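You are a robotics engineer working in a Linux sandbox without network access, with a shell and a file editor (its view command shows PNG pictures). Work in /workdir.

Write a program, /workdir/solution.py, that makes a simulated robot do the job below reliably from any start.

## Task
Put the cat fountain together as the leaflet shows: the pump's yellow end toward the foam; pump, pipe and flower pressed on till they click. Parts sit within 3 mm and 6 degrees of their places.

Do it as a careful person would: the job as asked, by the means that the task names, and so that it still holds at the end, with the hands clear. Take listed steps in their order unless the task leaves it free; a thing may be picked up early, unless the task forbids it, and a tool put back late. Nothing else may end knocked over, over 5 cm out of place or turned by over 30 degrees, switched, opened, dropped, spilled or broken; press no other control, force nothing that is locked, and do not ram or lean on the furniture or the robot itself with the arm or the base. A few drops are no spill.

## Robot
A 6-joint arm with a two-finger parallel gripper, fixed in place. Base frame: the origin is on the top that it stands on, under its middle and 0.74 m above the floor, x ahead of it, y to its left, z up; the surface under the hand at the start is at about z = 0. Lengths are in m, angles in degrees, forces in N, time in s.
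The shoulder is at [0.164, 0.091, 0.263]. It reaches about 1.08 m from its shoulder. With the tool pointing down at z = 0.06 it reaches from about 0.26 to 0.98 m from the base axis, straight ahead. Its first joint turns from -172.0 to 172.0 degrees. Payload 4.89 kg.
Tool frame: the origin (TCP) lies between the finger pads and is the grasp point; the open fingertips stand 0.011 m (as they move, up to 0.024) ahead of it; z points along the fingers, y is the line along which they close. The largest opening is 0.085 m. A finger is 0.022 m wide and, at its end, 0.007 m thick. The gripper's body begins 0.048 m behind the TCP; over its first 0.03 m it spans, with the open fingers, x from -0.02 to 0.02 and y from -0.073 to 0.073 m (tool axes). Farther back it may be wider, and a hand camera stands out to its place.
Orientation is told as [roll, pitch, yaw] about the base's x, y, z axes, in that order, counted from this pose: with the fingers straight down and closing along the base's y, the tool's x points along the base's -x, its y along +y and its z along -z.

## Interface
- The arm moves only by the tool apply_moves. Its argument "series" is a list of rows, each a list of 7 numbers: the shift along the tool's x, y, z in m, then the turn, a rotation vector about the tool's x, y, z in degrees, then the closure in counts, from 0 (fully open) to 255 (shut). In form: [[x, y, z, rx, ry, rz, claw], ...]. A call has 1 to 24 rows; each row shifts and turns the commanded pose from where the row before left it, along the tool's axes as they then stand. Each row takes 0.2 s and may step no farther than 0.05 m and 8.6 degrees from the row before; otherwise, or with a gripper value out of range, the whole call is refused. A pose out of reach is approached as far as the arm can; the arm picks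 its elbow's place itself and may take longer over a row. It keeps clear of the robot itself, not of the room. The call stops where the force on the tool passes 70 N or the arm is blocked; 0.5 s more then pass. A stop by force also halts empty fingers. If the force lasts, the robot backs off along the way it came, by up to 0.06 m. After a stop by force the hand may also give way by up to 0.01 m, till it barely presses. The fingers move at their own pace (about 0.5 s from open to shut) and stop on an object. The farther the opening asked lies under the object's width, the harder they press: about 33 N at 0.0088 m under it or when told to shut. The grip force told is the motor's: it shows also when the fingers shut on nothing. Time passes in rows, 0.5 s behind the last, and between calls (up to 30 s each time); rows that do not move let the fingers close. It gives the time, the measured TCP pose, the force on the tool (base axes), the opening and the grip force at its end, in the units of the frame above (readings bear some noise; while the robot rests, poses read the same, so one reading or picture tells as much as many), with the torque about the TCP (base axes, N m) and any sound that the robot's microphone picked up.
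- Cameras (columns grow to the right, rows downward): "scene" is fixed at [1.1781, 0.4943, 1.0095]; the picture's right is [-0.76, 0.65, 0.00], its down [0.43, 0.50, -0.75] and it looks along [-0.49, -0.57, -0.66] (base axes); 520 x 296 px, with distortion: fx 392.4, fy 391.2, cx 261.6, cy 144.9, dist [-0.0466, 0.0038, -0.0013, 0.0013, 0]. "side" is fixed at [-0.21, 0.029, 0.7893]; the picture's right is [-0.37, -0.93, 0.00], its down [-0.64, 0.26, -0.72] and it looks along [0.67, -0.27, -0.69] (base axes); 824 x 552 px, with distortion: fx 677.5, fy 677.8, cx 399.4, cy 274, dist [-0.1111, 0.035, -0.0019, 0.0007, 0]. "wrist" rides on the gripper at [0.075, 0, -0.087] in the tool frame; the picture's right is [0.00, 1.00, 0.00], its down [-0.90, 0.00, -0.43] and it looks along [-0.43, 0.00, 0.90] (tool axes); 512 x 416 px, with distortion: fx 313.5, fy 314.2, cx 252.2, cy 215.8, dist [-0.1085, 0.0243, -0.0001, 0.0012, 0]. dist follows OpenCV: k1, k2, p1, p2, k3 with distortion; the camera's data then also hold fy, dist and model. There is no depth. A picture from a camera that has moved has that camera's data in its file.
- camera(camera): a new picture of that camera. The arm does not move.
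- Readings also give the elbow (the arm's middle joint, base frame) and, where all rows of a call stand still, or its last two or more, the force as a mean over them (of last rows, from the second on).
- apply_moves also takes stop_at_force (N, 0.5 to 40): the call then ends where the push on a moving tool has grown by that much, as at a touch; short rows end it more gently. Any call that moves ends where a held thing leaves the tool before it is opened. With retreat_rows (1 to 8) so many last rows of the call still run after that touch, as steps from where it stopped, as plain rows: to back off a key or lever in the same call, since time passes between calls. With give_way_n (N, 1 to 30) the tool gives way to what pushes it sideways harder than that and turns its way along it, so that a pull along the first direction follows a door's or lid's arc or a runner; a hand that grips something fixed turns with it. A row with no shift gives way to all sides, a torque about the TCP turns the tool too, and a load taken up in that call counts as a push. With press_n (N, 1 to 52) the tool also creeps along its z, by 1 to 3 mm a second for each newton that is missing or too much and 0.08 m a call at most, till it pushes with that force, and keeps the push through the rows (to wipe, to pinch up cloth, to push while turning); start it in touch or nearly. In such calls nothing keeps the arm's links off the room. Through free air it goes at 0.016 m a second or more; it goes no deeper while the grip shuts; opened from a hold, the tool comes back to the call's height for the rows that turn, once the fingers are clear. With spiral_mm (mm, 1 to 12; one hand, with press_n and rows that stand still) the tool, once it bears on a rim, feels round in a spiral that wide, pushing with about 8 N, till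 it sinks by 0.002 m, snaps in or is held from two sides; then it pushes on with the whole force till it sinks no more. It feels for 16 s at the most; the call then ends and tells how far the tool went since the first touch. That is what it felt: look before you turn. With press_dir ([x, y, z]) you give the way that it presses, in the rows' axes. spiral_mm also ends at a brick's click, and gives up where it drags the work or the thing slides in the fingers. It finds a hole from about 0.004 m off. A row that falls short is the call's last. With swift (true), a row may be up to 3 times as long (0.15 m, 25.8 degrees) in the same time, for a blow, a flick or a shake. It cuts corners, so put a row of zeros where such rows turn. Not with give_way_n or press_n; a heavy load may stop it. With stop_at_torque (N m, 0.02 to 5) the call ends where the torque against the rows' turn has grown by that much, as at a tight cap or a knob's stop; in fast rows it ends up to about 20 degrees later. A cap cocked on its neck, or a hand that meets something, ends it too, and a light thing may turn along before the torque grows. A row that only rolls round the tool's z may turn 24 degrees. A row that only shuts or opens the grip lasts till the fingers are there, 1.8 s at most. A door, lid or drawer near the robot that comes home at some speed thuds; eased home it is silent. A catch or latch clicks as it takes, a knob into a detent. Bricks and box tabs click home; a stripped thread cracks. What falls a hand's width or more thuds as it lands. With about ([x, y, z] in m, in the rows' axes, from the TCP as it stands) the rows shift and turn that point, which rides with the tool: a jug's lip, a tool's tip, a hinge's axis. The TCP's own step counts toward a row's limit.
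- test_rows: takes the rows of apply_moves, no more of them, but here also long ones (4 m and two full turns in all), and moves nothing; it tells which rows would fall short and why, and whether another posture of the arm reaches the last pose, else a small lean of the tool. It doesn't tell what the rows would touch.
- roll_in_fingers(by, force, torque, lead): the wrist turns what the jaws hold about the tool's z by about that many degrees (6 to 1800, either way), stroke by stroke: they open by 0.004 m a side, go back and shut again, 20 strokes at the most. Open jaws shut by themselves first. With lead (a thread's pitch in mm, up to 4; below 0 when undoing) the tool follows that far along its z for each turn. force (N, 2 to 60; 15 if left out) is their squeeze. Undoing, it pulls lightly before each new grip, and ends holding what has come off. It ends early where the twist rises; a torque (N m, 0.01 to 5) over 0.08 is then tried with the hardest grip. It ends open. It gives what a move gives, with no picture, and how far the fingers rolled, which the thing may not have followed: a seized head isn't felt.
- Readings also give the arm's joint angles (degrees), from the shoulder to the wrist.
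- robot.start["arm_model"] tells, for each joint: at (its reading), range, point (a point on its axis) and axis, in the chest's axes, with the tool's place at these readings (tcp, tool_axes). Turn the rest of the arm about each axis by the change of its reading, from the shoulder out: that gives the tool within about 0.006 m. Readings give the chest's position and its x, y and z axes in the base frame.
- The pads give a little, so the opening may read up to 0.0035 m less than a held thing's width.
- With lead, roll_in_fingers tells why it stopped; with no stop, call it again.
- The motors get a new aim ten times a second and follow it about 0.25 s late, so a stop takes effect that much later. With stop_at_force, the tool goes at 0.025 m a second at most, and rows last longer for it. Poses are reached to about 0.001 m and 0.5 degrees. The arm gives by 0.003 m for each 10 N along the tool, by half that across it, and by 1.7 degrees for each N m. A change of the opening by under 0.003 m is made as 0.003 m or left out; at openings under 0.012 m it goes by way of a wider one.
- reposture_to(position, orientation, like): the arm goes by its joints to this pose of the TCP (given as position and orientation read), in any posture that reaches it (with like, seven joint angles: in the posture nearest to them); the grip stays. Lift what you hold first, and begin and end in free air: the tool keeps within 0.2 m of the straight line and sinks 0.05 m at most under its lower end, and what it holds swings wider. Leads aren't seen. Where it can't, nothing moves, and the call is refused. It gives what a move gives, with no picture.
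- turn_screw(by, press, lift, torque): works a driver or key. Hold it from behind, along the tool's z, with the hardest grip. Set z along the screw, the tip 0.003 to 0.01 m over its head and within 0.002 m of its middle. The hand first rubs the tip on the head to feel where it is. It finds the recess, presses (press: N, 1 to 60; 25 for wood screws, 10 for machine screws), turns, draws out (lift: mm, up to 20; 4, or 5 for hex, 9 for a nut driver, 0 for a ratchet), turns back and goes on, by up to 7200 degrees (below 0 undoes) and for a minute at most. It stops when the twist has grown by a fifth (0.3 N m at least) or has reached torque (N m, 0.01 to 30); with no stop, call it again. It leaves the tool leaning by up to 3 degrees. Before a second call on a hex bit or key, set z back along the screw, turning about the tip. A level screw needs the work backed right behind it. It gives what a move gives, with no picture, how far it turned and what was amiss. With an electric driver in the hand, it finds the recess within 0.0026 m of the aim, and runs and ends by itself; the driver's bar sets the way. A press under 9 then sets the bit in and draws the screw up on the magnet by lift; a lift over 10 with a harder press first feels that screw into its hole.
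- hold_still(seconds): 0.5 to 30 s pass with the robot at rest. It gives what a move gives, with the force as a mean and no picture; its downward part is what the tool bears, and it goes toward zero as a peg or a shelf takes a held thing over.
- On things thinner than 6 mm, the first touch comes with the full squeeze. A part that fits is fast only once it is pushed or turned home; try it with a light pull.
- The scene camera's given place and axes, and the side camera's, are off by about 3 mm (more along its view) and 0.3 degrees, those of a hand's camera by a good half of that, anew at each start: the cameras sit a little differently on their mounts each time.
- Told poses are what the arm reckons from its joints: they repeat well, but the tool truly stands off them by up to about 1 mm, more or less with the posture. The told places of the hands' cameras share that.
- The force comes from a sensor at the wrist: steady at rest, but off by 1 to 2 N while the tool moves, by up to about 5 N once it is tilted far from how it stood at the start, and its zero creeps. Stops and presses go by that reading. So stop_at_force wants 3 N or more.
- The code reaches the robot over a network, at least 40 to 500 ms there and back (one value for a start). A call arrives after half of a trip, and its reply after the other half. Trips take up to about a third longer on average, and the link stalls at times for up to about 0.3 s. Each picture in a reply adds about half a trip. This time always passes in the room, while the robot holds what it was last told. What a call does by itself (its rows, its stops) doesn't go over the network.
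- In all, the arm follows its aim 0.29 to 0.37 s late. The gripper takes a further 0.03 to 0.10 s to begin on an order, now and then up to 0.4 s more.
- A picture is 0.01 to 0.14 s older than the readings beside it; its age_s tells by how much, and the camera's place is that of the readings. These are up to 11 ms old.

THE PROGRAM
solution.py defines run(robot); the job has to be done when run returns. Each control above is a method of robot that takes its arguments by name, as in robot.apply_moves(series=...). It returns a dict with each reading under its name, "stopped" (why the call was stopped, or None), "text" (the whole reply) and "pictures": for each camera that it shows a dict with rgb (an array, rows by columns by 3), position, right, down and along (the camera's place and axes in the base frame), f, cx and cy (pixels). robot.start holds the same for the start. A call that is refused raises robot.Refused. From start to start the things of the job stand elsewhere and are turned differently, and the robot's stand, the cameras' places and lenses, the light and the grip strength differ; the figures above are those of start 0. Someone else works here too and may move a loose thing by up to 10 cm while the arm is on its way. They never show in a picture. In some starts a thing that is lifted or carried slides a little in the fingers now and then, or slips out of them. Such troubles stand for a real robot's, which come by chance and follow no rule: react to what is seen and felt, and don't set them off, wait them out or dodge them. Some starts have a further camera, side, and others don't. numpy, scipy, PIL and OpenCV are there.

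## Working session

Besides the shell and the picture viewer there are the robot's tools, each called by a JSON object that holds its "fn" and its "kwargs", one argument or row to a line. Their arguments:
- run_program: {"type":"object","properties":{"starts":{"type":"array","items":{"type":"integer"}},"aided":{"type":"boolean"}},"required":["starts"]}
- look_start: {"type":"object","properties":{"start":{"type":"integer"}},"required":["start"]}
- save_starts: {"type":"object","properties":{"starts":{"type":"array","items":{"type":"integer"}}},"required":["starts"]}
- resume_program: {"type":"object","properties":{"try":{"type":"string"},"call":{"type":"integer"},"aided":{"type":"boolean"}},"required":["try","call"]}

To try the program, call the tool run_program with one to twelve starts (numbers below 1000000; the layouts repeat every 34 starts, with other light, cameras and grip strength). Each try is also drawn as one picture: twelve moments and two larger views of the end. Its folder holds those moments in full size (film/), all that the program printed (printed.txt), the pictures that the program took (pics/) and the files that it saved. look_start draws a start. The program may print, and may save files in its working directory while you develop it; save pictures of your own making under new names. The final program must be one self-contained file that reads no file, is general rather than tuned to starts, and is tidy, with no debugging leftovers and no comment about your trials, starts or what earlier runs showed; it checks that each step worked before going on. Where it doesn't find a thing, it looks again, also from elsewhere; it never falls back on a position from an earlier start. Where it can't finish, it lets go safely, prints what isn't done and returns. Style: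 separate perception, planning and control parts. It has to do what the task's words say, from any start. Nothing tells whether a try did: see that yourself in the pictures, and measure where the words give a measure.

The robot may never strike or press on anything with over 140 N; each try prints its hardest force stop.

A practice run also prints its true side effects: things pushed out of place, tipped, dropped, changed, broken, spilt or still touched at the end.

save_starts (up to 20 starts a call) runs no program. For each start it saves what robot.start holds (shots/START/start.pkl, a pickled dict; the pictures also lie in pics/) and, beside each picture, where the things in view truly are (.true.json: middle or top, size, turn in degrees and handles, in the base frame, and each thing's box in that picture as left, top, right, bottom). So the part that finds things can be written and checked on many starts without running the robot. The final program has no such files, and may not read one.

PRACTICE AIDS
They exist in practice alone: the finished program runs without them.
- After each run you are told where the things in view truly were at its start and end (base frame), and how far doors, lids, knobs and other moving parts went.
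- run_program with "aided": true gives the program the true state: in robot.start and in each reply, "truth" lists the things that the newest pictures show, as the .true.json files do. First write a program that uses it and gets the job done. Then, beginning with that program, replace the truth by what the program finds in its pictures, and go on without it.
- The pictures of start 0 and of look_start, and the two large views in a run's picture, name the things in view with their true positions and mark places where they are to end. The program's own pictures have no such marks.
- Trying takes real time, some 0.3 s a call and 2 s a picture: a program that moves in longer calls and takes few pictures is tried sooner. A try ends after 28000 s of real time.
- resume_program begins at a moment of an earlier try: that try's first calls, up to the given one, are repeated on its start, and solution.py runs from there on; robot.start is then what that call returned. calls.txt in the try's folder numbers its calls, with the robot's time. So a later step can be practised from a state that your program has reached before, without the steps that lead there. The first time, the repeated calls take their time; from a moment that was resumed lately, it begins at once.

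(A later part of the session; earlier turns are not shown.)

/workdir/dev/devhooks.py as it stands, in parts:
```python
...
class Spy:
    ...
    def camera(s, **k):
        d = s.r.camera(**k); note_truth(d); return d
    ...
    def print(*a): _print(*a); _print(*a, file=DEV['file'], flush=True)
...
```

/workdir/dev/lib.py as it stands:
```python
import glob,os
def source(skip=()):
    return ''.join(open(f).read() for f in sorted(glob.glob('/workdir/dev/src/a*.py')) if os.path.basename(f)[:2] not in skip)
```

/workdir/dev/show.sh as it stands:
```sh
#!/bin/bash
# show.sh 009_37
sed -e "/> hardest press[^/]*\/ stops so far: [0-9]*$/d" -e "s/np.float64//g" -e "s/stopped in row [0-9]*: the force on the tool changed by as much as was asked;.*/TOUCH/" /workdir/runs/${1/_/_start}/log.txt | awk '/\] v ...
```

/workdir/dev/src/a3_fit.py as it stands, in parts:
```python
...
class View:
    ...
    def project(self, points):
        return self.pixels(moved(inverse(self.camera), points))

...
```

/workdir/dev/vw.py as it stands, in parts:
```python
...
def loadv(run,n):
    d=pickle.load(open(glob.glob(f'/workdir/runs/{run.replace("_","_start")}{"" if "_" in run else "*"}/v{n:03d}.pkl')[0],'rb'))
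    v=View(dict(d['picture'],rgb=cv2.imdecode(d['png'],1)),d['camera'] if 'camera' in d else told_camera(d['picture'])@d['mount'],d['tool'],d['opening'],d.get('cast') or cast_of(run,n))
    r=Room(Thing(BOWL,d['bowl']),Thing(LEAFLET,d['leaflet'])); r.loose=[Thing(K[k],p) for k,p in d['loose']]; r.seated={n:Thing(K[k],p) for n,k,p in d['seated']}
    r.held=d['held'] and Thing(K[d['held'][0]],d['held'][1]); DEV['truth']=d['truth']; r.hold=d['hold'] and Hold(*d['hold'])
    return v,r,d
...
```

{"fn": "run_program", "kwargs": {
  "starts": [120,121,122,123,124,125,126,127,128,129,130,131]
}}

```text
start 120: the program ran to its end; ended at 1143 s after 300 calls; force stops 0; side effects: none; picture: runs/038_start120/film.png
truly, at the start (base frame, m): fountain bowl middle [0.348, 0.028, 0.035], turned -146.0 degrees; foam strainer middle [0.138, 0.436, 0.014], turned -132.0 degrees; filter holder middle [0.421, -0.229, 0.015], turned -116.0 degrees; carbon filter middle [0.492, 0.143, 0.008], turned 174.0 degrees; carbon filter middle [0.566, 0.096, 0.008], turned -45.0 degrees; drinking dish middle [0.29, 0.272, 0.017], turned -125.0 degrees; fountain pump middle [0.102, 0.338, 0.02], turned 1.0 degrees; riser pipe middle [0.612, 0.012, 0.011], turned 100.0 degrees; flower spout middle [0.738, -0.108, 0.014], turned -102.0 degrees
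truly, at the end (base frame, m): fountain bowl middle [0.348, 0.028, 0.035], turned -146.0 degrees; foam strainer middle [0.138, 0.436, 0.014], turned -132.0 degrees; filter holder middle [0.421, -0.229, 0.015], turned -116.0 degrees; carbon filter middle [0.492, 0.143, 0.008], turned 174.0 degrees; carbon filter middle [0.566, 0.096, 0.008], turned -45.0 degrees; drinking dish middle [0.29, 0.271, 0.017], turned -125.0 degrees; fountain pump middle [0.263, 0.227, 0.028], turned -147.0 degrees; riser pipe middle [0.612, 0.012, 0.011], turned 100.0 degrees; flower spout middle [0.738, -0.108, 0.014], turned -102.0 degrees; leaflet middle [0.653, 0.309, 0.133], turned -44.0 degrees; ribbed drying mat middle [0.064, 0.53, 0.003], turned -44.0 degrees
pump: the part has slipped on the way
then: the part has left the fingers
pump: there is no way to take the part there
pump: there is no way to take the part there
pump: there is no way to take the part there
pump: there is no way to take the part there
pump: there is no way to take the part there
pump: there is no way to take the part there
pump: there is no way to take the part there
pump: there is no way to take the part there
pump: there is no way to take the part there
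pump: there is no way to take the part there
pump: there is no way to take the part there
Stopped: gave up on the pump
Not done: pump, foam, pipe, filter holder, first filter, second filter, dish, flower

start 121: the program ran to its end; ended at 457 s after 267 calls; force stops 0; side effects: none; picture: runs/038_start121/film.png
truly, at the start (base frame, m): fountain bowl middle [0.21, -0.536, 0.035], turned 3.0 degrees; foam strainer middle [0.163, -0.248, 0.014], turned 36.0 degrees; filter holder middle [0.21, -0.784, 0.015], turned -61.0 degrees; carbon filter middle [0.467, -0.509, 0.008], turned 69.0 degrees; carbon filter middle [0.374, -0.834, 0.008], turned 174.0 degrees; drinking dish middle [0.44, -0.258, 0.017], turned -29.0 degrees; fountain pump middle [0.163, -0.369, 0.02], turned -105.0 degrees; riser pipe middle [0.541, -0.857, 0.011], turned 15.0 degrees; flower spout middle [0.449, -0.683, 0.014], turned 14.0 degrees
truly, at the end (base frame, m): fountain bowl middle [0.21, -0.536, 0.035], turned 3.0 degrees; foam strainer middle [0.249, -0.534, 0.02], turned -177.0 degrees; filter holder middle [0.209, -0.536, 0.063], turned 3.0 degrees; carbon filter middle [0.265, -0.532, 0.06], turned 3.0 degrees; carbon filter middle [0.155, -0.539, 0.06], turned -177.0 degrees; drinking dish middle [0.21, -0.535, 0.081], turned 3.0 degrees; fountain pump middle [0.21, -0.536, 0.026], turned 3.0 degrees; riser pipe middle [0.21, -0.536, 0.076], turned 9.0 degrees; flower spout middle [0.21, -0.536, 0.118], turned 63.0 degrees
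flower: the part has slipped on the way
then: the part has left the fingers
The fountain is put together.

start 122: the program ran to its end; ended at 379 s after 222 calls; force stops 0; side effects: none; picture: runs/038_start122/film.png
truly, at the start (base frame, m): fountain bowl middle [0.18, -0.484, 0.035], turned -55.0 degrees; foam strainer middle [0.268, -0.309, 0.014], turned -173.0 degrees; filter holder middle [0.102, -0.729, 0.015], turned 162.0 degrees; carbon filter middle [0.408, -0.586, 0.008], turned 93.0 degrees; carbon filter middle [0.375, -0.835, 0.008], turned -158.0 degrees; drinking dish middle [0.404, -0.418, 0.017], turned 83.0 degrees; fountain pump middle [0.48, -0.225, 0.02], turned -122.0 degrees; riser pipe middle [0.455, -0.928, 0.011], turned -81.0 degrees; flower spout middle [0.321, -0.681, 0.014], turned -180.0 degrees; ribbed drying mat middle [0.42, 0.03, 0.003], turned -89.0 degrees
truly, at the end (base frame, m): fountain bowl middle [0.18, -0.484, 0.035], turned -55.0 degrees; foam strainer middle [0.203, -0.516, 0.02], turned 125.0 degrees; filter holder middle [0.18, -0.484, 0.063], turned 125.0 degrees; carbon filter middle [0.211, -0.53, 0.06], turned 125.0 degrees; carbon filter middle [0.149, -0.439, 0.06], turned 125.0 degrees; drinking dish middle [0.18, -0.484, 0.081], turned -55.0 degrees; fountain pump middle [0.18, -0.484, 0.026], turned -55.0 degrees; riser pipe middle [0.18, -0.484, 0.076], turned 117.0 degrees; flower spout middle [0.18, -0.484, 0.118], turned -175.0 degrees
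The fountain is put together.

start 123: the program ran to its end; ended at 383 s after 215 calls; force stops 0; side effects: none; picture: runs/038_start123/film.png
truly, at the start (base frame, m): fountain bowl middle [0.568, -0.106, 0.035], turned 149.0 degrees; foam strainer middle [0.819, -0.275, 0.014], turned 73.0 degrees; filter holder middle [0.29, -0.166, 0.015], turned -93.0 degrees; carbon filter middle [0.395, -0.437, 0.008], turned -90.0 degrees; carbon filter middle [0.226, -0.506, 0.008], turned 95.0 degrees; drinking dish middle [0.588, -0.415, 0.017], turned -170.0 degrees; fountain pump middle [0.81, -0.182, 0.02], turned -132.0 degrees; riser pipe middle [0.184, -0.287, 0.038], turned -153.0 degrees; flower spout middle [0.333, -0.363, 0.014], turned 6.0 degrees
truly, at the end (base frame, m): fountain bowl middle [0.568, -0.106, 0.035], turned 149.0 degrees; foam strainer middle [0.534, -0.086, 0.02], turned 149.0 degrees; filter holder middle [0.567, -0.105, 0.063], turned -31.0 degrees; carbon filter middle [0.52, -0.078, 0.06], turned -31.0 degrees; carbon filter middle [0.614, -0.133, 0.06], turned 149.0 degrees; drinking dish middle [0.568, -0.107, 0.081], turned 149.0 degrees; fountain pump middle [0.568, -0.106, 0.026], turned 149.0 degrees; riser pipe middle [0.568, -0.106, 0.076], turned -98.0 degrees; flower spout middle [0.568, -0.106, 0.118], turned 30.0 degrees
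The fountain is put together.

start 124: the program ran to its end; ended at 353 s after 219 calls; force stops 0; side effects: none; picture: runs/038_start124/film.png
truly, at the start (base frame, m): fountain bowl middle [0.38, -0.473, 0.035], turned 57.0 degrees; foam strainer middle [0.485, -0.31, 0.014], turned 140.0 degrees; filter holder middle [0.364, -0.709, 0.015], turned 5.0 degrees; carbon filter middle [0.464, -0.921, 0.008], turned -28.0 degrees; carbon filter middle [0.509, -0.745, 0.008], turned -173.0 degrees; drinking dish middle [0.266, -0.193, 0.017], turned -155.0 degrees; fountain pump middle [0.504, -0.233, 0.02], turned -133.0 degrees; riser pipe middle [0.174, -0.867, 0.011], turned 32.0 degrees; flower spout middle [0.307, -0.907, 0.014], turned 92.0 degrees
truly, at the end (base frame, m): fountain bowl middle [0.38, -0.473, 0.035], turned 57.0 degrees; foam strainer middle [0.403, -0.44, 0.02], turned 57.0 degrees; filter holder middle [0.381, -0.474, 0.063], turned 57.0 degrees; carbon filter middle [0.351, -0.52, 0.06], turned -123.0 degrees; carbon filter middle [0.411, -0.428, 0.06], turned -123.0 degrees; drinking dish middle [0.38, -0.472, 0.081], turned -123.0 degrees; fountain pump middle [0.38, -0.473, 0.026], turned 57.0 degrees; riser pipe middle [0.38, -0.473, 0.076], turned 174.0 degrees; flower spout middle [0.38, -0.473, 0.118], turned 117.0 degrees; leaflet middle [0.671, -0.577, 0.133], turned -86.0 degrees
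The fountain is put together.

start 125: the program ran to its end; ended at 533 s after 259 calls; force stops 0; side effects: none; picture: runs/038_start125/film.png
truly, at the start (base frame, m): fountain bowl middle [0.62, 0.421, 0.035], turned 64.0 degrees; foam strainer middle [0.86, 0.324, 0.014], turned 111.0 degrees; filter holder middle [0.448, 0.226, 0.015], turned -28.0 degrees; carbon filter middle [0.586, 0.068, 0.008], turned 32.0 degrees; carbon filter middle [0.471, -0.09, 0.008], turned 153.0 degrees; drinking dish middle [0.69, 0.181, 0.017], turned 44.0 degrees; fountain pump middle [0.955, 0.39, 0.02], turned -129.0 degrees; riser pipe middle [0.343, -0.171, 0.011], turned 178.0 degrees; flower spout middle [0.274, 0.192, 0.014], turned 156.0 degrees; long oak board middle [0.248, -0.276, 0.008], turned -136.0 degrees
truly, at the end (base frame, m): fountain bowl middle [0.621, 0.422, 0.035], turned 64.0 degrees; foam strainer middle [0.638, 0.457, 0.02], turned 64.0 degrees; filter holder middle [0.622, 0.422, 0.063], turned -116.0 degrees; carbon filter middle [0.645, 0.472, 0.06], turned 64.0 degrees; carbon filter middle [0.598, 0.373, 0.06], turned -115.0 degrees; drinking dish middle [0.62, 0.422, 0.081], turned 65.0 degrees; fountain pump middle [0.621, 0.422, 0.026], turned 64.0 degrees; riser pipe middle [0.621, 0.422, 0.076], turned -62.0 degrees; flower spout middle [0.621, 0.422, 0.118], turned -175.0 degrees
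filter holder: the part has slipped on the way
then: the part has left the fingers
The fountain is put together.

start 126: the program ran to its end; ended at 482 s after 243 calls; force stops 0; side effects: none; picture: runs/038_start126/film.png
truly, at the start (base frame, m): fountain bowl middle [0.588, -0.182, 0.035], turned 164.0 degrees; foam strainer middle [0.781, -0.27, 0.014], turned 60.0 degrees; filter holder middle [0.297, -0.17, 0.015], turned -162.0 degrees; carbon filter middle [0.533, -0.398, 0.008], turned 171.0 degrees; carbon filter middle [0.309, -0.462, 0.008], turned -29.0 degrees; drinking dish middle [0.714, -0.424, 0.017], turned 171.0 degrees; fountain pump middle [0.913, -0.341, 0.02], turned 142.0 degrees; riser pipe middle [0.394, -0.36, 0.011], turned -70.0 degrees; flower spout middle [0.162, -0.474, 0.014], turned 93.0 degrees; leaflet middle [0.614, -0.63, 0.133], turned -180.0 degrees
truly, at the end (base frame, m): fountain bowl middle [0.588, -0.182, 0.035], turned 164.0 degrees; foam strainer middle [0.55, -0.172, 0.02], turned -16.0 degrees; filter holder middle [0.588, -0.183, 0.063], turned 164.0 degrees; carbon filter middle [0.536, -0.167, 0.06], turned 163.0 degrees; carbon filter middle [0.641, -0.198, 0.06], turned -16.0 degrees; drinking dish middle [0.588, -0.182, 0.081], turned 164.0 degrees; fountain pump middle [0.588, -0.182, 0.026], turned 164.0 degrees; riser pipe middle [0.588, -0.182, 0.076], turned 64.0 degrees; flower spout middle [0.588, -0.182, 0.118], turned 164.0 degrees
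pump: the part has slipped on the way
then: the part has left the fingers
pipe: the part is not where it was seen
The fountain is put together.

start 127: the program ran to its end; ended at 333 s after 197 calls; force stops 0; side effects: none; picture: runs/038_start127/film.png
truly, at the start (base frame, m): fountain bowl middle [0.639, -0.241, 0.035], turned 0.0 degrees; foam strainer middle [0.591, -0.545, 0.014], turned -88.0 degrees; filter holder middle [0.31, -0.223, 0.015], turned 171.0 degrees; carbon filter middle [0.405, -0.464, 0.008], turned 151.0 degrees; carbon filter middle [0.189, -0.49, 0.008], turned 104.0 degrees; drinking dish middle [0.667, -0.429, 0.017], turned 175.0 degrees; fountain pump middle [0.944, -0.249, 0.02], turned 36.0 degrees; riser pipe middle [0.169, -0.287, 0.038], turned 158.0 degrees; flower spout middle [0.144, -0.372, 0.014], turned 12.0 degrees
truly, at the end (base frame, m): fountain bowl middle [0.639, -0.241, 0.035], turned 0.0 degrees; foam strainer middle [0.68, -0.241, 0.02], turned -180.0 degrees; filter holder middle [0.64, -0.242, 0.063], turned -180.0 degrees; carbon filter middle [0.695, -0.241, 0.06], turned -180.0 degrees; carbon filter middle [0.586, -0.242, 0.06], turned -180.0 degrees; drinking dish middle [0.64, -0.241, 0.081], turned -180.0 degrees; fountain pump middle [0.639, -0.241, 0.026], turned 0.0 degrees; riser pipe middle [0.639, -0.241, 0.076], turned -142.0 degrees; flower spout middle [0.639, -0.241, 0.118], turned 61.0 degrees
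The fountain is put together.

start 128: the program ran to its end; ended at 411 s after 216 calls; force stops 0; side effects: none; picture: runs/038_start128/film.png
truly, at the start (base frame, m): fountain bowl middle [0.557, -0.133, 0.035], turned -15.0 degrees; foam strainer middle [0.77, -0.213, 0.014], turned -28.0 degrees; filter holder middle [0.286, -0.225, 0.015], turned -81.0 degrees; carbon filter middle [0.561, -0.295, 0.008], turned 62.0 degrees; carbon filter middle [0.157, -0.423, 0.008], turned -128.0 degrees; drinking dish middle [0.807, -0.34, 0.017], turned 6.0 degrees; fountain pump middle [0.847, -0.485, 0.02], turned -118.0 degrees; riser pipe middle [0.242, -0.067, 0.038], turned -168.0 degrees; flower spout middle [0.135, -0.3, 0.014], turned -109.0 degrees
truly, at the end (base frame, m): fountain bowl middle [0.595, -0.17, 0.035], turned -16.0 degrees; foam strainer middle [0.633, -0.181, 0.02], turned 163.0 degrees; filter holder middle [0.596, -0.17, 0.063], turned -16.0 degrees; carbon filter middle [0.648, -0.185, 0.06], turned -17.0 degrees; carbon filter middle [0.543, -0.155, 0.06], turned -17.0 degrees; drinking dish middle [0.596, -0.17, 0.081], turned -16.0 degrees; fountain pump middle [0.595, -0.17, 0.026], turned -17.0 degrees; flower spout middle [0.595, -0.17, 0.118], turned -16.0 degrees; leaflet middle [0.543, -0.542, 0.133], turned -179.0 degrees
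bowl: the bowl is not where it seemed to be
pump: there is no way to take the part there
pump: there is no way to take the part there
The fountain is put together.

start 129: the program ran to its end; ended at 506 s after 260 calls; force stops 0; side effects: none; picture: runs/038_start129/film.png
truly, at the start (base frame, m): fountain bowl middle [0.129, -0.437, 0.035], turned -169.0 degrees; foam strainer middle [0.303, -0.205, 0.014], turned -174.0 degrees; filter holder middle [0.123, -0.677, 0.015], turned -176.0 degrees; carbon filter middle [0.352, -0.538, 0.008], turned 96.0 degrees; carbon filter middle [0.3, -0.907, 0.008], turned 40.0 degrees; drinking dish middle [0.525, -0.157, 0.017], turned -176.0 degrees; fountain pump middle [0.448, -0.318, 0.02], turned -92.0 degrees; riser pipe middle [0.369, -0.74, 0.011], turned -46.0 degrees; flower spout middle [0.461, -0.711, 0.014], turned 93.0 degrees
truly, at the end (base frame, m): fountain bowl middle [0.129, -0.437, 0.035], turned -169.0 degrees; foam strainer middle [0.091, -0.445, 0.02], turned -169.0 degrees; filter holder middle [0.13, -0.437, 0.063], turned -169.0 degrees; carbon filter middle [0.076, -0.448, 0.06], turned 11.0 degrees; carbon filter middle [0.184, -0.426, 0.06], turned 11.0 degrees; drinking dish middle [0.129, -0.438, 0.081], turned -168.0 degrees; fountain pump middle [0.129, -0.437, 0.026], turned -169.0 degrees; riser pipe middle [0.129, -0.437, 0.076], turned -11.0 degrees; flower spout middle [0.129, -0.437, 0.118], turned 71.0 degrees
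The fountain is put together.

start 130: the program ran to its end; ended at 402 s after 221 calls; force stops 0; side effects: none; picture: runs/038_start130/film.png
truly, at the start (base frame, m): fountain bowl middle [0.565, -0.218, 0.035], turned 93.0 degrees; foam strainer middle [0.956, -0.46, 0.014], turned 71.0 degrees; filter holder middle [0.294, -0.272, 0.015], turned -156.0 degrees; carbon filter middle [0.516, -0.414, 0.008], turned -140.0 degrees; carbon filter middle [0.26, -0.474, 0.008], turned 65.0 degrees; drinking dish middle [0.808, -0.387, 0.017], turned 80.0 degrees; fountain pump middle [0.717, -0.149, 0.02], turned -6.0 degrees; riser pipe middle [0.108, -0.321, 0.038], turned 153.0 degrees; flower spout middle [0.106, -0.395, 0.014], turned -119.0 degrees; leaflet middle [0.494, -0.636, 0.133], turned -179.0 degrees; long oak board middle [-0.02, -0.37, 0.008], turned 179.0 degrees
truly, at the end (base frame, m): fountain bowl middle [0.565, -0.218, 0.035], turned 93.0 degrees; foam strainer middle [0.564, -0.178, 0.02], turned 92.0 degrees; filter holder middle [0.566, -0.218, 0.063], turned -87.0 degrees; carbon filter middle [0.563, -0.163, 0.06], turned -87.0 degrees; carbon filter middle [0.568, -0.273, 0.06], turned 93.0 degrees; drinking dish middle [0.565, -0.217, 0.081], turned 93.0 degrees; fountain pump middle [0.565, -0.218, 0.026], turned 93.0 degrees; riser pipe middle [0.565, -0.218, 0.076], turned -144.0 degrees; flower spout middle [0.565, -0.218, 0.118], turned -87.0 degrees
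The fountain is put together.

start 131: the program ran to its end; ended at 337 s after 194 calls; force stops 0; side effects: none; picture: runs/038_start131/film.png
truly, at the start (base frame, m): fountain bowl middle [0.282, -0.31, 0.035], turned -93.0 degrees; foam strainer middle [0.591, 0.042, 0.014], turned 89.0 degrees; filter holder middle [0.198, -0.563, 0.015], turned -68.0 degrees; carbon filter middle [0.457, -0.381, 0.008], turned -105.0 degrees; carbon filter middle [0.408, -0.611, 0.008], turned 43.0 degrees; drinking dish middle [0.312, -0.058, 0.017], turned 147.0 degrees; fountain pump middle [0.577, -0.018, 0.02], turned 9.0 degrees; riser pipe middle [0.216, -0.711, 0.038], turned -66.0 degrees; flower spout middle [0.444, -0.492, 0.014], turned 98.0 degrees
truly, at the end (base frame, m): fountain bowl middle [0.282, -0.31, 0.035], turned -94.0 degrees; foam strainer middle [0.28, -0.35, 0.02], turned 86.0 degrees; filter holder middle [0.282, -0.31, 0.063], turned -94.0 degrees; carbon filter middle [0.278, -0.365, 0.06], turned -93.0 degrees; carbon filter middle [0.285, -0.256, 0.06], turned 86.0 degrees; drinking dish middle [0.281, -0.31, 0.081], turned 86.0 degrees; fountain pump middle [0.282, -0.31, 0.026], turned -93.0 degrees; riser pipe middle [0.282, -0.31, 0.076], turned -55.0 degrees; flower spout middle [0.282, -0.31, 0.118], turned 86.0 degrees; leaflet middle [0.654, -0.317, 0.133], turned -81.0 degrees
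The fountain is put together.
```

```bash
cd /workdir/dev; ./show.sh 038_120 | cut -c1-260 | sed -n 1,75p
```

```text
[0] landmarks 0.64 0.73 None
v1 [8] bowl [0.77, 0.57, 0.56, 0.4] None
v2 [14] bowl [0.42, 0.33, 0.31, 0.3] None
v3 [25] bowl [0.64, 0.48, 0.44] None
v4 [32] bowl [0.77, 0.64, 0.54, 0.42] None
[32] mount [-1.26 -1.   -0.26] [-0.02 -0.04 -0.03] [(0.6940746984206569), (0.530273668786826)] None
[32] cast 0.02 -0.08
v5 [36] spot [('filter', 0.79, None), ('filter', 0.74, None), ('dish', 0.48, None), ('dish', 0.3, None), ('dish', 0.29, None), ('pipe', 0.25, None), ('pipe', 0.24, None), ('pipe', 0.19, None), ('pipe', 0.18, None), ('pipe', 0.17, None), ('holder', 0.66, None)]
[36] missing ['pump', 'foam', 'pipe', 'dish', 'flower'] 0.13
v6 [47] leaflet [-6.65 -1.3  -0.11] 0.87 18
[47] spot [('filter', 0.73, None), ('filter', 0.7, None), ('filter', 0.28, None), ('dish', 0.35, None), ('pipe', 0.23, None), ('pipe', 0.23, None), ('pipe', 0.2, None), ('pipe', 0.18, None), ('flower', 0.79, None), ('holder', 0.62, None)]
[47] missing ['pump', 'foam', 'pipe', 'dish'] 0.13
v7 [59] leaflet [-6.72 -2.16  0.11] 0.86 32
[59] spot [('foam', 0.68, None), ('dish', 0.67, None), ('pipe', 0.17, None), ('pump', 0.55, None)]
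[59] missing ['pipe'] 0.13
v8 [71] spot [('pipe', 0.21, None), ('holder', 0.59, None)]
[71] missing ['pipe'] 0.13
v9 [83] leaflet [-1.17 -0.86  0.31] 0.58 143
[83] spot [('filter', 0.67, None), ('filter', 0.64, None), ('pipe', 0.45, None), ('pipe', 0.39, None), ('pipe', 0.36, None), ('flower', 0.23, None)]
[83] missing [] 0.13
[83] PLAN pump True 0.16 5.02 5.0
v10 [94] lying pump 0.46 None 1.15
v11 [96] lying pump 0.49 None 0.55
[102] gripped 0.04 0.04 31.9
v12 [105] held pump slid-sag [-0.16  0.66  1.24] [ 0.02  1.06 -0.08] [0.54 0.58 0.54 0.62 0.64]
[109]    > stopped in row 11: the held thing left the tool; the commanded pose is now the measured one
pump: the part has slipped on the way
v13 [109] far swing 0.19 0.15 [-1.63 -0.03 -1.84] [ 0.01 -7.62 -0.01]
[109] held pump fast [-0.86  0.39 -0.06] [-0.01  0.05  0.08] [0.15 0.14 0.13 0.16 0.17]
then: the part has left the fingers
v14 [116] leaflet [-0.69 -0.52  0.17] 0.53 174
[116] lying filter 0.72 None 1.57
[116] lying dish 0.54 None 0.75
[116] spot []
[116] missing ['pump'] 0.13
[116] perched [(0.75, None, 11, 30), (0.66, None, 18, 60), (0.54, None, 25, 65), (0.45, None, 36, 121), (0.35, None, 32, 93)]
v15 [122] perched [(0.7, None, 16, 29), (0.42, None, 27, 90), (0.31, None, 28, 89)]
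v16 [128] lying foam 0.79 None 1.68
[128] lying dish 0.5 None 0.85
[128] perched [(0.7, None, 13, 22), (0.47, None, 27, 84), (0.4, None, 31, 88), (0.45, None, 28, 96), (0.19, None, 28, 87)]
v17 [138] lying dish 0.6 None 1.22
[138] fountain [-1.17  1.13 -0.12 -0.26] 0.54 388 None
[138] perched [(0.66, None, 13, 27), (0.51, None, 35, 93), (0.43, None, 19, 70), (0.43, None, 35, 110), (0.34, None, 32, 98)]
[138] examined [(0.63, None, 17, 29, 1), (0.63, None, 17, 29, 1), (0.62, None, 17, 29, 1), (0.62, None, 17, 29, 1), (0.39, None, 24, 62, 1)]
pump: there is no way to take the part there
v18 [146] leaflet [ 0.47  1.03 -0.34] 0.46 230
[146] lying filter 0.63 None 0.18
[146] lying filter 0.59 None 1.69
[146] lying dish 0.61 None 0.31
[146] lying pipe 0.47 None 1.69
[146] fountain [-0.38 -3.09  0.13 -0.16] 0.61 413 None
[146] spot []
[146] missing ['pump'] 0.13
[146] perched [(0.64, None, 5, 4), (0.53, None, 29, 83), (0.48, None, 23, 90)]
v19 [154] lying dish 0.63 None 0.49
[154] fountain [ 0.95 -1.19 -0.28 -0.14] 0.53 391 None
[154] perched [(0.68, None, 14, 27), (0.52, None, 31, 76), (0.41, None, 35, 107), (0.49, None, 19, 69), (0.5, None, 37, 94)]
v20 [161] lying foam 0.77 None 1.19
[161] perched [(0.78, None, 22, 99), (0.57, None, 17, 81), (0.8, None, 7, 22), (0.59, None, 31, 106)]
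v21 [167] lying dish 0.58 None 0.63
[167] perched [(0.47, None, 37, 111), (0.45, None, 31, 108), (0.44, None, 31, 99), (0.48, None, 34, 110), (0.33, None, 35, 97)]
[167] examined [(0.65, None, 17, 29, 1), (0.58, None, 24, 64, 1), (0.57, None, 24, 65, 1), (0.53, None, 13, 20, -1), (0.51, None, 13, 19, 0)]
pump: there is no way to take the part there
v22 [175] lying foam 0.79 None 0.68
[175] lying dish 0.62 None 0.34
[175] spot []
[175] missing ['pump'] 0.13
[175] perched [(0.7, None, 12, 35), (0.55, None, 31, 90), (0.62, None, 17, 69), (0.66, None, 17, 62), (0.44, None, 33, 118)]
v23 [182] lying foam 0.8 None 1.39
[182] lying dish 0.49 None 0.76
[182] perched [(0.68, None, 12, 22), (0.4, None, 29, 88), (0.45, None, 26, 84), (0.45, None, 30, 97), (0.22, None, 32, 108)]
v24 [189] lying dish 0.66 None 1.13
[189] perched [(0.64, None, 12, 24), (0.39, None, 26, 75), (0.25, None, 28, 109), (0.29, None, 19, 72), (0.23, None, 29, 90)]
v25 [195] lying filter 0.55 None 0.23
[195] lying flower 0.47 None 5.43
```

```bash
cd /workdir/dev; cat src/a6_tasks*
```

```text
# ======================================================================================
# Planning: holds, stopovers and viewpoints
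# ======================================================================================

BACK_OFF, STEEPEST = 0.04, 66.0
Grip = namedtuple("Grip", "cost opening")
Transfer = namedtuple("Transfer", "cost hold target opening")


def tilt(tool):
    return angle_between(tool[:3, 2], -Z)


def lifted(tool):
    """Just clear of the table, and back the way that the hand came."""
    return raised(tool, 0.012) @ shift(z=-0.02)


def hover_height(kind, seat):
    """How far over its seat a part is measured before it goes in."""
    return max(kind.entry + 0.025, 0.095 - seat[2, 3])


def rise_from(room, thing):
    """How far a part has to go straight up to be out of the bowl; None for one on the table."""
    inside = (np.abs((inverse(room.bowl.pose) @ thing.pose)[:2, 3]) < (0.1, 0.075)).all()
    return hover_height(thing.kind, thing.pose) if inside else None


class Site:
    """A part at one pose among other solids: how the hand can take it there, or leave it."""

    def __init__(self, kind, where, solids, rise=None, spares=(0.018, 0.012, 0.007), open_side=np.zeros(3)):
        self.where, self.rise, self.spares, self.open_side = where, rise, spares, open_side
        self.solids, self.own = solids, Thing(kind, where).solids()
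        self.spaces, self.grips = {}, {}
        self.banned = []  # tool poses that have failed

    def _fits(self, hold, opening):
        tool = self.where @ hold.tool
        if any(turn_between(tool, other) < 12 and distance(tool, other) < 0.011 for other in self.banned):
            return False
        if opening not in self.spaces:
            self.spaces[opening] = Space(self.solids + self.own, opening), Space(self.solids, opening)
        beside, holding = self.spaces[opening]
        shut = tool @ shift(z=tip_reach(hold.width) - tip_reach(opening))
        return (beside.least_clearance(shut, tool @ shift(z=-BACK_OFF)) > 0.001
                and holding.least_clearance(tool, raised(tool, self.rise) if self.rise else lifted(tool)) > 0.001)

    def grip(self, hold):
        """The widest opening that fits for this hold and what it costs, or None."""
        if id(hold) not in self.grips:
            tool, grip = self.where @ hold.tool, None
            if tilt(tool) < STEEPEST and self._fits(hold, hold.width + self.spares[-1]):
                spare = next(spare for spare in self.spares if self._fits(hold, hold.width + spare))
                _, _, elbow, _, _, roll = joints_for(tool)
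                strain = max(0.0, 1 - elbow / 20) + 0.2 * (roll / 170) ** 4
                cost = (tilt(tool) / 45) ** 2 + 40 * (self.spares[0] - spare) + strain
                grip = Grip(cost + 0.3 * max(0.0, -tool[:3, 0] @ self.open_side), hold.width + spare)
            self.grips[id(hold)] = grip
        return self.grips[id(hold)]


def from_above(holds, poses):
    """The holds in which the hand comes from above on a part in one of these poses."""
    return [hold for hold in holds if any(tilt(where @ hold.tool) < STEEPEST for where in poses)]


def best_transfer(holds, source, targets, limit=np.inf):
    """The cheapest way to take a part from one site to one of some others, or None."""
    def least_cost(hold, site):
        return hold.cost + (tilt(source.where @ hold.tool) / 45) ** 2 + 1.5 * (tilt(site.where @ hold.tool) / 45) ** 2

    best = None
    for least, hold, site in sorted(((least_cost(hold, site), hold, site) for hold in holds for site in targets),
                                    key=lambda option: option[0]):
        if least >= (best.cost if best else limit):
            break
        take = source.grip(hold)
        leave = take and site.grip(hold)
        if leave:
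            swing = abs(joints_for(source.where @ hold.tool)[5] - joints_for(site.where @ hold.tool)[5])
            cost = hold.cost + take.cost + 1.5 * leave.cost + swing / 900
            if cost < (best.cost if best else limit):
                best = Transfer(cost, hold, site.where, take.opening)
    return best


def stopovers(kind, rest, source, solids, spots):
    """Sites on the bare table where a part can be put down in this rest pose, the handiest first."""
    room = Bodies(solids + STAND)
    points = outline_points(kind)
    places = []
    for spot, yaw in itertools.product(spots, range(0, 360, 30)):
        where = flat_pose(*spot, yaw) @ rest
        gap = room.gap(np.c_[moved(where, points), np.zeros(len(points))])
        if gap > 0.02:
            awkward = abs(np.linalg.norm(spot - SHOULDER[:2]) - 0.55)
            places.append((distance(source, where) + 2 * awkward - 3 * min(gap, 0.08), len(places), where))
    return [Site(kind, where, solids, spares=(0.012, 0.007)) for *_, where in sorted(places)]


def resting_sites(room, kind, place):
    """Sites to put a part down: this place if it is a free one on the table, then others near it, then any rest."""
    rest, solids = kind.rest_like(place), room.obstacles()
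    if abs(place[2, 3] - rest[2, 3]) < 0.0025 and room.has_space_for(Thing(kind, place)):
        yield Site(kind, place, solids, spares=(0.012, 0.007))
    for rest in [rest] + kind.rests + kind.tumbles:
        yield from stopovers(kind, rest, place, solids, room.spots())


def seat_site(room, step, where, solids):
    """A seat as a site. The camera sees it best from the side away from the bowl's middle."""
    outward = unit(room.bowl.pose[:3, :2] @ step.seat[:2, 3])
    return Site(step.kind, where, solids, hover_height(step.kind, where), (0.01, 0.006), outward)


def plan_transfer(room, thing, step, banned):
    """How to bring a part to its seat, and True; where no one hold does it well, to a stopover, and False.

    A small perched part also goes by way of the table, as its tilt cannot be seen well enough.
    """
    kind, solids = thing.kind, room.obstacles(thing)
    source = Site(kind, thing.pose, solids, rise_from(room, thing))
    seats = [seat_site(room, step, where, solids) for where in variants(kind, room.seat(step))]
    for site in [source] + seats:
        site.banned = banned
    direct = best_transfer(kind.holds, source, seats)
    if direct and direct.cost < kind.fair_cost and (kind.large or not thing.perched):
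        return direct, True
    takers = [hold for hold in kind.holds if source.grip(hold)]
    givers = [hold for hold in kind.holds if any(site.grip(hold) for site in seats)]
    sites = stopovers(kind, kind.rests[0], thing.pose, solids, room.spots())[:150] if takers and givers else []
    for site in sites:
        site.banned = banned
    setters = from_above(takers, kind.rests[:1])
    for limit, site in itertools.product((kind.fair_cost, direct.cost - 0.5 if direct else np.inf), sites):
        first = best_transfer(setters, source, [site])
        if first and best_transfer(givers, site, seats, limit):
            return first, False
    if sites and not direct:
        return plan_righting(kind, takers, source, seats + sites[:24], solids, room.spots()), False
    return direct, True


def plan_righting(kind, takers, source, goals, solids, spots):
    """A first move for a tumbled part: to more room, or half way over, so that the next one can set it upright."""
    for rest in [kind.rest_like(source.where)] + kind.tumbles:
        setters = from_above(takers, variants(kind, rest))
        righters = from_above(from_above(kind.holds, [rest]), kind.rests)
        for site in stopovers(kind, rest, source.where, solids, spots)[:60] if setters and righters else []:
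            twins = [Site(kind, where, solids, spares=site.spares) for where in variants(kind, site.where)]
            first = best_transfer(setters, source, twins)
            if first and best_transfer(righters, site, goals):
                return first
    return None


def plan_clearing(room, thing):
    """A loose part that crowds this one, and how to move it aside; None and None if there is none to move."""
    points = moved(thing.pose, outline_points(thing.kind))
    gaps = {other: min(solid.gaps(points).min() for solid in other.solids())
            for other in room.loose if other is not thing}
    for other in sorted((other for other in gaps if gaps[other] < 0.035), key=gaps.get):
        kind, solids = other.kind, room.obstacles(other)
        spots = room.spots()
        spots = spots[np.linalg.norm(spots - thing.middle()[:2], axis=1) > thing.kind.radius + kind.radius + 0.06]
        sites = stopovers(kind, kind.rest_like(other.pose), other.pose, solids, spots)[:24]
        transfer = best_transfer(kind.holds, Site(kind, other.pose, solids), sites)
        if transfer:
            return other, transfer
    return None, None


def plan_lift(space, tool, rise):
    """The way up from a pick: out of the bowl, or, where there is room, above all that lies about."""
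    if rise:
        return straight(tool, raised(tool, rise), 0.006)
    tops = [raised(lifted(tool), height) for height in (0.045, 0.025)]
    top = next((top for top in tops if space.least_clearance(lifted(tool), top) > 0.004), None)
    way = straight(tool, raised(tool, 0.012), 0.006) + [lifted(tool)]
    return way if top is None else way + straight(lifted(tool), top, 0.025)


def plan_retreat(space, tool):
    """The way out of close quarters: back along the fingers, or upward where that is barred."""
    goals = [tool @ shift(z=-BACK_OFF), raised(tool, BACK_OFF), tool]
    return max(goals, key=lambda goal: min(space.clearance(goal), 0.002))


def plan_peek(space, kind, where, hold):
    """The tool's pose over the bowl. A part as wide as the bowl is held aside, so that the bowl still shows."""
    tool = where @ hold.tool
    camera = (hold.tool @ CAMERA_MOUNT)[:3, 3] * (1, 1, 0)
    overhang = (outline_points(kind) @ unit(camera)).max() - np.linalg.norm(camera)
    asides = [where @ shift(*(-unit(camera) * (gap + 0.8 * max(0.0, overhang)))) @ hold.tool
              for gap in (0.035, 0.016) if kind.radius > 0.09]
    return next((aside for aside in asides if space.least_clearance(aside, tool) > 0.003), tool)


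def plan_release(hold, sites):
    """The first of these sites at which a part held this way can be let go, and the opening for it."""
    for site in sites:
        grip = site.grip(hold)
        if grip:
            return site.where, grip.opening
    return None, None


def plan_press(room, thing):
    """The most upright pose in which the shut fingertips rest on a part's top, or None."""
    space = Space(room.obstacles(thing), 0.0)
    top = moved(thing.pose, (0.0, 0.0, thing.kind.knob))
    for lean in (0, 8, -8, 16, -16, 25, -25):
        tools = [flat_pose(*top[:2], yaw, top[2]) @ turn(Y, lean) @ POINTING_DOWN @ shift(z=-tip_reach(0.0))
                 for yaw in range(0, 360, 30)]
        tools = [tool for tool in tools if space.least_clearance(tool, raised(tool, 0.03)) > 0.003]
        if tools:
            return min(tools, key=lambda tool: abs(joints_for(tool)[5]))
    return None


def free_space(room, opening):
    """Where the hand can go, with what it holds."""
    if not room.held:
        return Space(room.obstacles(), opening)
    return Space(room.obstacles(), room.hold.width, moved(inverse(room.hold.tool), outline_points(room.held.kind)))


def viewpoints(room, space, tool, point, span, subject, unlike, slant):
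    """Tool poses whose camera sees a point from this far, the best first: near the tool, and unlike some others."""
    joints, screens, options = joints_for(tool), room.screens(subject), []
    patch = point + np.vstack([np.zeros(3), 0.035 * X, -0.035 * X, 0.035 * Y, -0.035 * Y])
    for yaw, lean in itertools.product(range(0, 360, 30), (0, 25, -20, 45)):
        gaze = flat_pose(*point[:2], yaw, point[2]) @ turn(Y, lean) @ POINTING_DOWN
        option = gaze @ inverse(CAMERA_MOUNT @ shift(z=span))
        if space.clearance(option) > 0.03:
            to_camera = inverse(option @ CAMERA_MOUNT)
            hidden = np.any([solid.at(to_camera).hides(moved(to_camera, patch)) for solid in screens], axis=0).mean()
            alike = sum(max(0.0, 100 - turn_between(option, other)) / 30 for other in unlike)
            cost = abs(lean - slant) / 60 + 5 * hidden + alike + np.abs(joints_for(option) - joints).max() / 200
            options.append((cost, len(options), option))
    return [option for *_, option in sorted(options)]


class Coverage:
    """Which parts of the table are still to be looked at, those near a point first."""

    def __init__(self, room, near, spread):
        self.room, self.cells = room, room.cells(0.04)
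        self.wanted = np.exp(-np.linalg.norm(self.cells[:, :2] - near[:2], axis=1) / spread)
        self.apart = spatial.distance.cdist(self.cells, self.cells)

    def next_point(self, span):
        """Where to look from this far, or None when all has been seen."""
        if (self.wanted > 0).mean() < 0.03:
            return None
        index = np.argmax(np.exp(-(2 * self.apart / span) ** 2) @ self.wanted * (0.3 + (self.wanted > 0)))
        self.wanted[self.apart[index] < 0.2 * span] = 0
        return self.cells[index] + 0.03 * Z

    def cover(self, view, span):
        seen = moved(inverse(view.camera), self.cells)
        screens = STAND + self.room.leaflet.solids() + (self.room.bowl.solids() if self.room.fallen else [])
        hidden = np.any([solid.hides(seen) for solid in view.blockers(screens)], axis=0)
        self.wanted[view.contains(view.pixels(seen), 35) & (seen[:, 2] < 1.45 * span) & ~hidden] = 0
```

```bash
cd /workdir/dev; python3 vw.py 038_120 1.0 14 15 16 17 18 19; python3 - <<'E'
import sys; sys.argv=['x']
from vw import *
for n in (14,15,16,17,18,19):
    v,r,d=loadv('038_120',n); print(n, v.project(np.array([0.263,0.227,0.028])).round(), np.linalg.norm(v.camera[:3,3]-[0.263,0.227,0.028]).round(2), d['label'])
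E
```

```text
14 [265. 180.] 0.28 look_at<search
15 [252. 224.] 0.23 look_at<find_perched
16 [262. 219.] 0.23 look_at<find_perched
17 [248. 215.] 0.22 look_at<find_perched
18 [275. 242.] 0.29 look_at<search
19 [246. 216.] 0.22 look_at<find_perched
```

View /workdir/dev/a.png

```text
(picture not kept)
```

```bash
cd /workdir/dev; cat src/a8_scout*
```

```text
# ======================================================================================
# Control: looking
# ======================================================================================

CLEAR = 0.13  # the margin by which a sighting's score leaves no doubt


class Scout:
    """Carries the hand camera about, and keeps the record of the room up to date."""

    def __init__(self, robot, arm):
        self.robot, self.arm = robot, arm
        self.mount = inverse(arm.tool) @ told_camera(robot.start["pictures"]["wrist"])
        self.room, self.cast = None, None
        self.phantoms = []
        self.leaflet_views = []

    def shoot(self):
        picture = self.robot.camera(camera="wrist")["pictures"]["wrist"]
        view = View(picture, self.arm.tool @ self.mount, self.arm.tool, self.arm.opening, self.cast)
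        if self.room and self.room.held:
            self.room.held.pose = self.arm.tool @ inverse(self.room.hold.tool)
        log_view(self, picture, view)  #dev
        return view

    def space(self):
        return free_space(self.room, self.arm.asked_opening())

    def travel(self, goal):
        route = self.space().route(self.arm.aim, goal)
        if route is None:
            raise Blocked("there is no clear way")
        self.arm.follow(route)

    def look_at(self, point, span, subject=None, unlike=(), slant=10):
        """A picture of a point from about this far, or None if the camera cannot get there."""
        space = self.space()
        for scale in (1.0, 0.8, 1.25):
            for tool in viewpoints(self.room, space, self.arm.aim, point, scale * span, subject, unlike, slant)[:3]:
                route = space.route(self.arm.aim, tool)
                if route:
                    self.arm.follow(route)
                    return self.shoot()
        return None

    def find_room(self):
        """Finds the bowl and the leaflet by the fixed cameras, else by turning the hand where it is."""
        pictures = self.robot.start["pictures"]
        views = [View(picture, told_camera(picture)) for name, picture in pictures.items() if name != "wrist"]
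        home = self.arm.aim
        for yaw in (0, 70, 140, -70, -140, None):
            landmarks = find_landmarks(views)
            if landmarks:
                self.room = Room(*landmarks)
                return
            if yaw is not None and Space([], WIDEST).least_clearance(home, home @ turn(Z, yaw)) > 0:
                self.arm.move(home @ turn(Z, yaw))
                views.append(self.shoot())
                self.arm.move(home)
        raise Setback("the bowl and the leaflet were not found")

    def measure_bowl(self):
        """Looks at the empty bowl from several sides, which also tells the camera's place and colour cast."""
        room, views = self.room, []
        for span in (0.27, 0.22, 0.36, 0.19):
            centre = moved(room.bowl.pose, (0, 0, 0.04))
            view = self.look_at(centre, span, room.bowl, [view.tool for view in views])
            if view is None:
                raise Setback("the bowl cannot be looked at")
            found = Overhead(view, centre, 0.25, 0.002, room.screens(room.bowl)).find(BOWL)
            log("bowl", [round(float(f.score), 2) for f in found], found and off_truth(BOWL, found[0].pose))  #dev
            if found and found[0].score > 0.3:
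                views = [other for other in views if distance(found[0].pose, room.bowl.pose) < 0.012] + [view]
                room.bowl.pose = levelled(found[0].pose)
        if len(views) < 2:
            raise Setback("the bowl is not where it seemed to be")
        screens = room.screens(room.bowl)
        fits = [calibrate(views, Thing(BOWL, room.bowl.pose @ turn(Z, yaw)), screens) for yaw in (0, 180)]
        correction, found = max(fits, key=lambda fit: fit[1].score)
        log("mount", correction[:3, 3] * 1e3, rotation_vector(correction), [f[1].score for f in fits], off_truth(BOWL, found.pose))  #dev
        self.mount, room.bowl.pose = self.mount @ correction, found.pose
        self.cast = colour_cast([view.rgb for view in views])
        log("cast", *self.cast)  #dev

    def search(self, near, spread, lost=None):
        """Looks over the table, from a point outward, until a lost kind, or else all that is missing, is found."""
        room, known, sightings = self.room, list(self.room.loose), []

        def is_over(margin):
            room.loose = list(known)
            room.admit(sightings, margin)
            log("missing", [k.name for k in room.missing()], margin)  #dev
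            return lost not in room.missing() if lost else not room.missing()

        def settles(view, point):
            room.loose = list(known)
            if lost:
                self.track_known(view)
            sightings.extend(self.weighed(spot_parts(view, room, point)))
            return is_over(CLEAR) or lost in room.fallen and self.find_perched(view, lost, point)

        for span in (0.28,) if lost else (0.42, 0.28):
            coverage = Coverage(room, near, spread)
            while (point := coverage.next_point(span)) is not None:
                if view := self.look_at(point, span):
                    self.track_leaflet(view)
                    coverage.cover(view, span)
                    if settles(view, point):
                        return
            for hunch in room.hunches(sightings):
                if view := self.look_at(hunch.middle(), 0.2):
                    sightings[:] = [(score, thing) for score, thing in sightings if not thing.is_like(hunch)]
                    if settles(view, hunch.middle()):
                        return
            if is_over(0.0):
                return

    def find_perched(self, view, kind, point):
        """Follows up the best sighting of a fallen part on or against another thing; tells whether it was true."""
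        room = self.room
        sightings = self.weighed(spot_perched(unexplained(view, room), room, kind, point, 0.25))
        score, thing = max(sightings, key=lambda sighting: sighting[0], default=(0.0, None))
        if score < 0.25:
            return False
        views = []
        for _ in range(3):
            if view := self.look_at(thing.middle(), 0.2 + kind.radius, None, [other.tool for other in views], 25):
                self.track_known(view)
                views.append(unexplained(view, room))
                sightings += spot_perched(views[-1], room, kind, thing.middle(), 0.04 + kind.radius)
        found = settle_perched(views, room, sightings) if len(views) > 1 else None
        (room.loose if found else self.phantoms).append(found or thing)
        return bool(found)

    def weighed(self, sightings):
        """A sighting counts for less where an earlier one has come to nothing."""
        return [(score * 0.7 ** sum(map(thing.is_like, self.phantoms)), thing) for score, thing in sightings]

    def confirm(self, thing):
        """Measures a loose part from where the hand is, and tells whether it lies just as it did before."""
        before, found = thing.pose, measure_lying(self.shoot(), self.room, thing)
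        if found.score < 0.85 * thing.kind.plain:
            self.room.loose.remove(thing)
            self.phantoms.append(thing)
            raise Setback("the part is not where it was seen")
        thing.pose = found.pose
        if distance(before, thing.pose) > 0.012 or turn_between(before, thing.pose) > 12:
            raise Setback("the part has been moved")
        return distance(before, thing.pose) < 0.0025 and turn_between(before, thing.pose) < 3

    def track_known(self, view):
        """Follows the known things that show in a picture, as a falling part may have pushed them."""
        room = self.room
        for thing in room.loose:
            if share_seen(view, thing.kind.shape, thing.pose, room.screens(thing)) > 0.5:
                found = measure_lying(view, room, thing)
                if found.score > thing.kind.plain + (CLEAR if distance(found.pose, thing.pose) > 0.015 else 0.0):
                    thing.pose = found.pose
        if share_seen(view, BOWL.shape, room.bowl.pose, room.screens(room.bowl)) > 0.5:
            self.track_fountain(view)

    def track_leaflet(self, view):
        """Makes the leaflet's pose more exact with the first few pictures that show it."""
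        if len(self.leaflet_views) < 5 and share_seen(view, LEAFLET.shape, self.room.leaflet.pose) > 0.1:
            self.leaflet_views.append(view)
            self.room.leaflet.pose = measure_leaflet(self.leaflet_views, self.room)

    def track_fountain(self, view, rough=False):
        """Follows the bowl in a picture, if it shows there; tells whether it stands where it stood."""
        before, found = self.room.bowl.pose, measure_fountain(view, self.room, self.room.bowl.pose, rough)
        if found and found.score < 0.3:
            found = max(found, find_fountain(view, self.room) or found, key=lambda sighting: sighting.score)
            if found.score < 0.3:
                return False
        if found:
            self.room.move_fountain(found.pose)
        return distance(before, self.room.bowl.pose) < 0.008

    def review_fountain(self):
        """Looks at the bowl from farther off, and from other sides if need be."""
        room, tools = self.room, []
        for span in (0.26, 0.34, 0.42):
            view = self.look_at(moved(room.bowl.pose, (0, 0, 0.07)), span, room.bowl, tools)
            if view and (self.track_fountain(view) or self.track_fountain(view)):
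                return view
            tools.append(self.arm.aim)
        raise Setback("the bowl was not found again")
```

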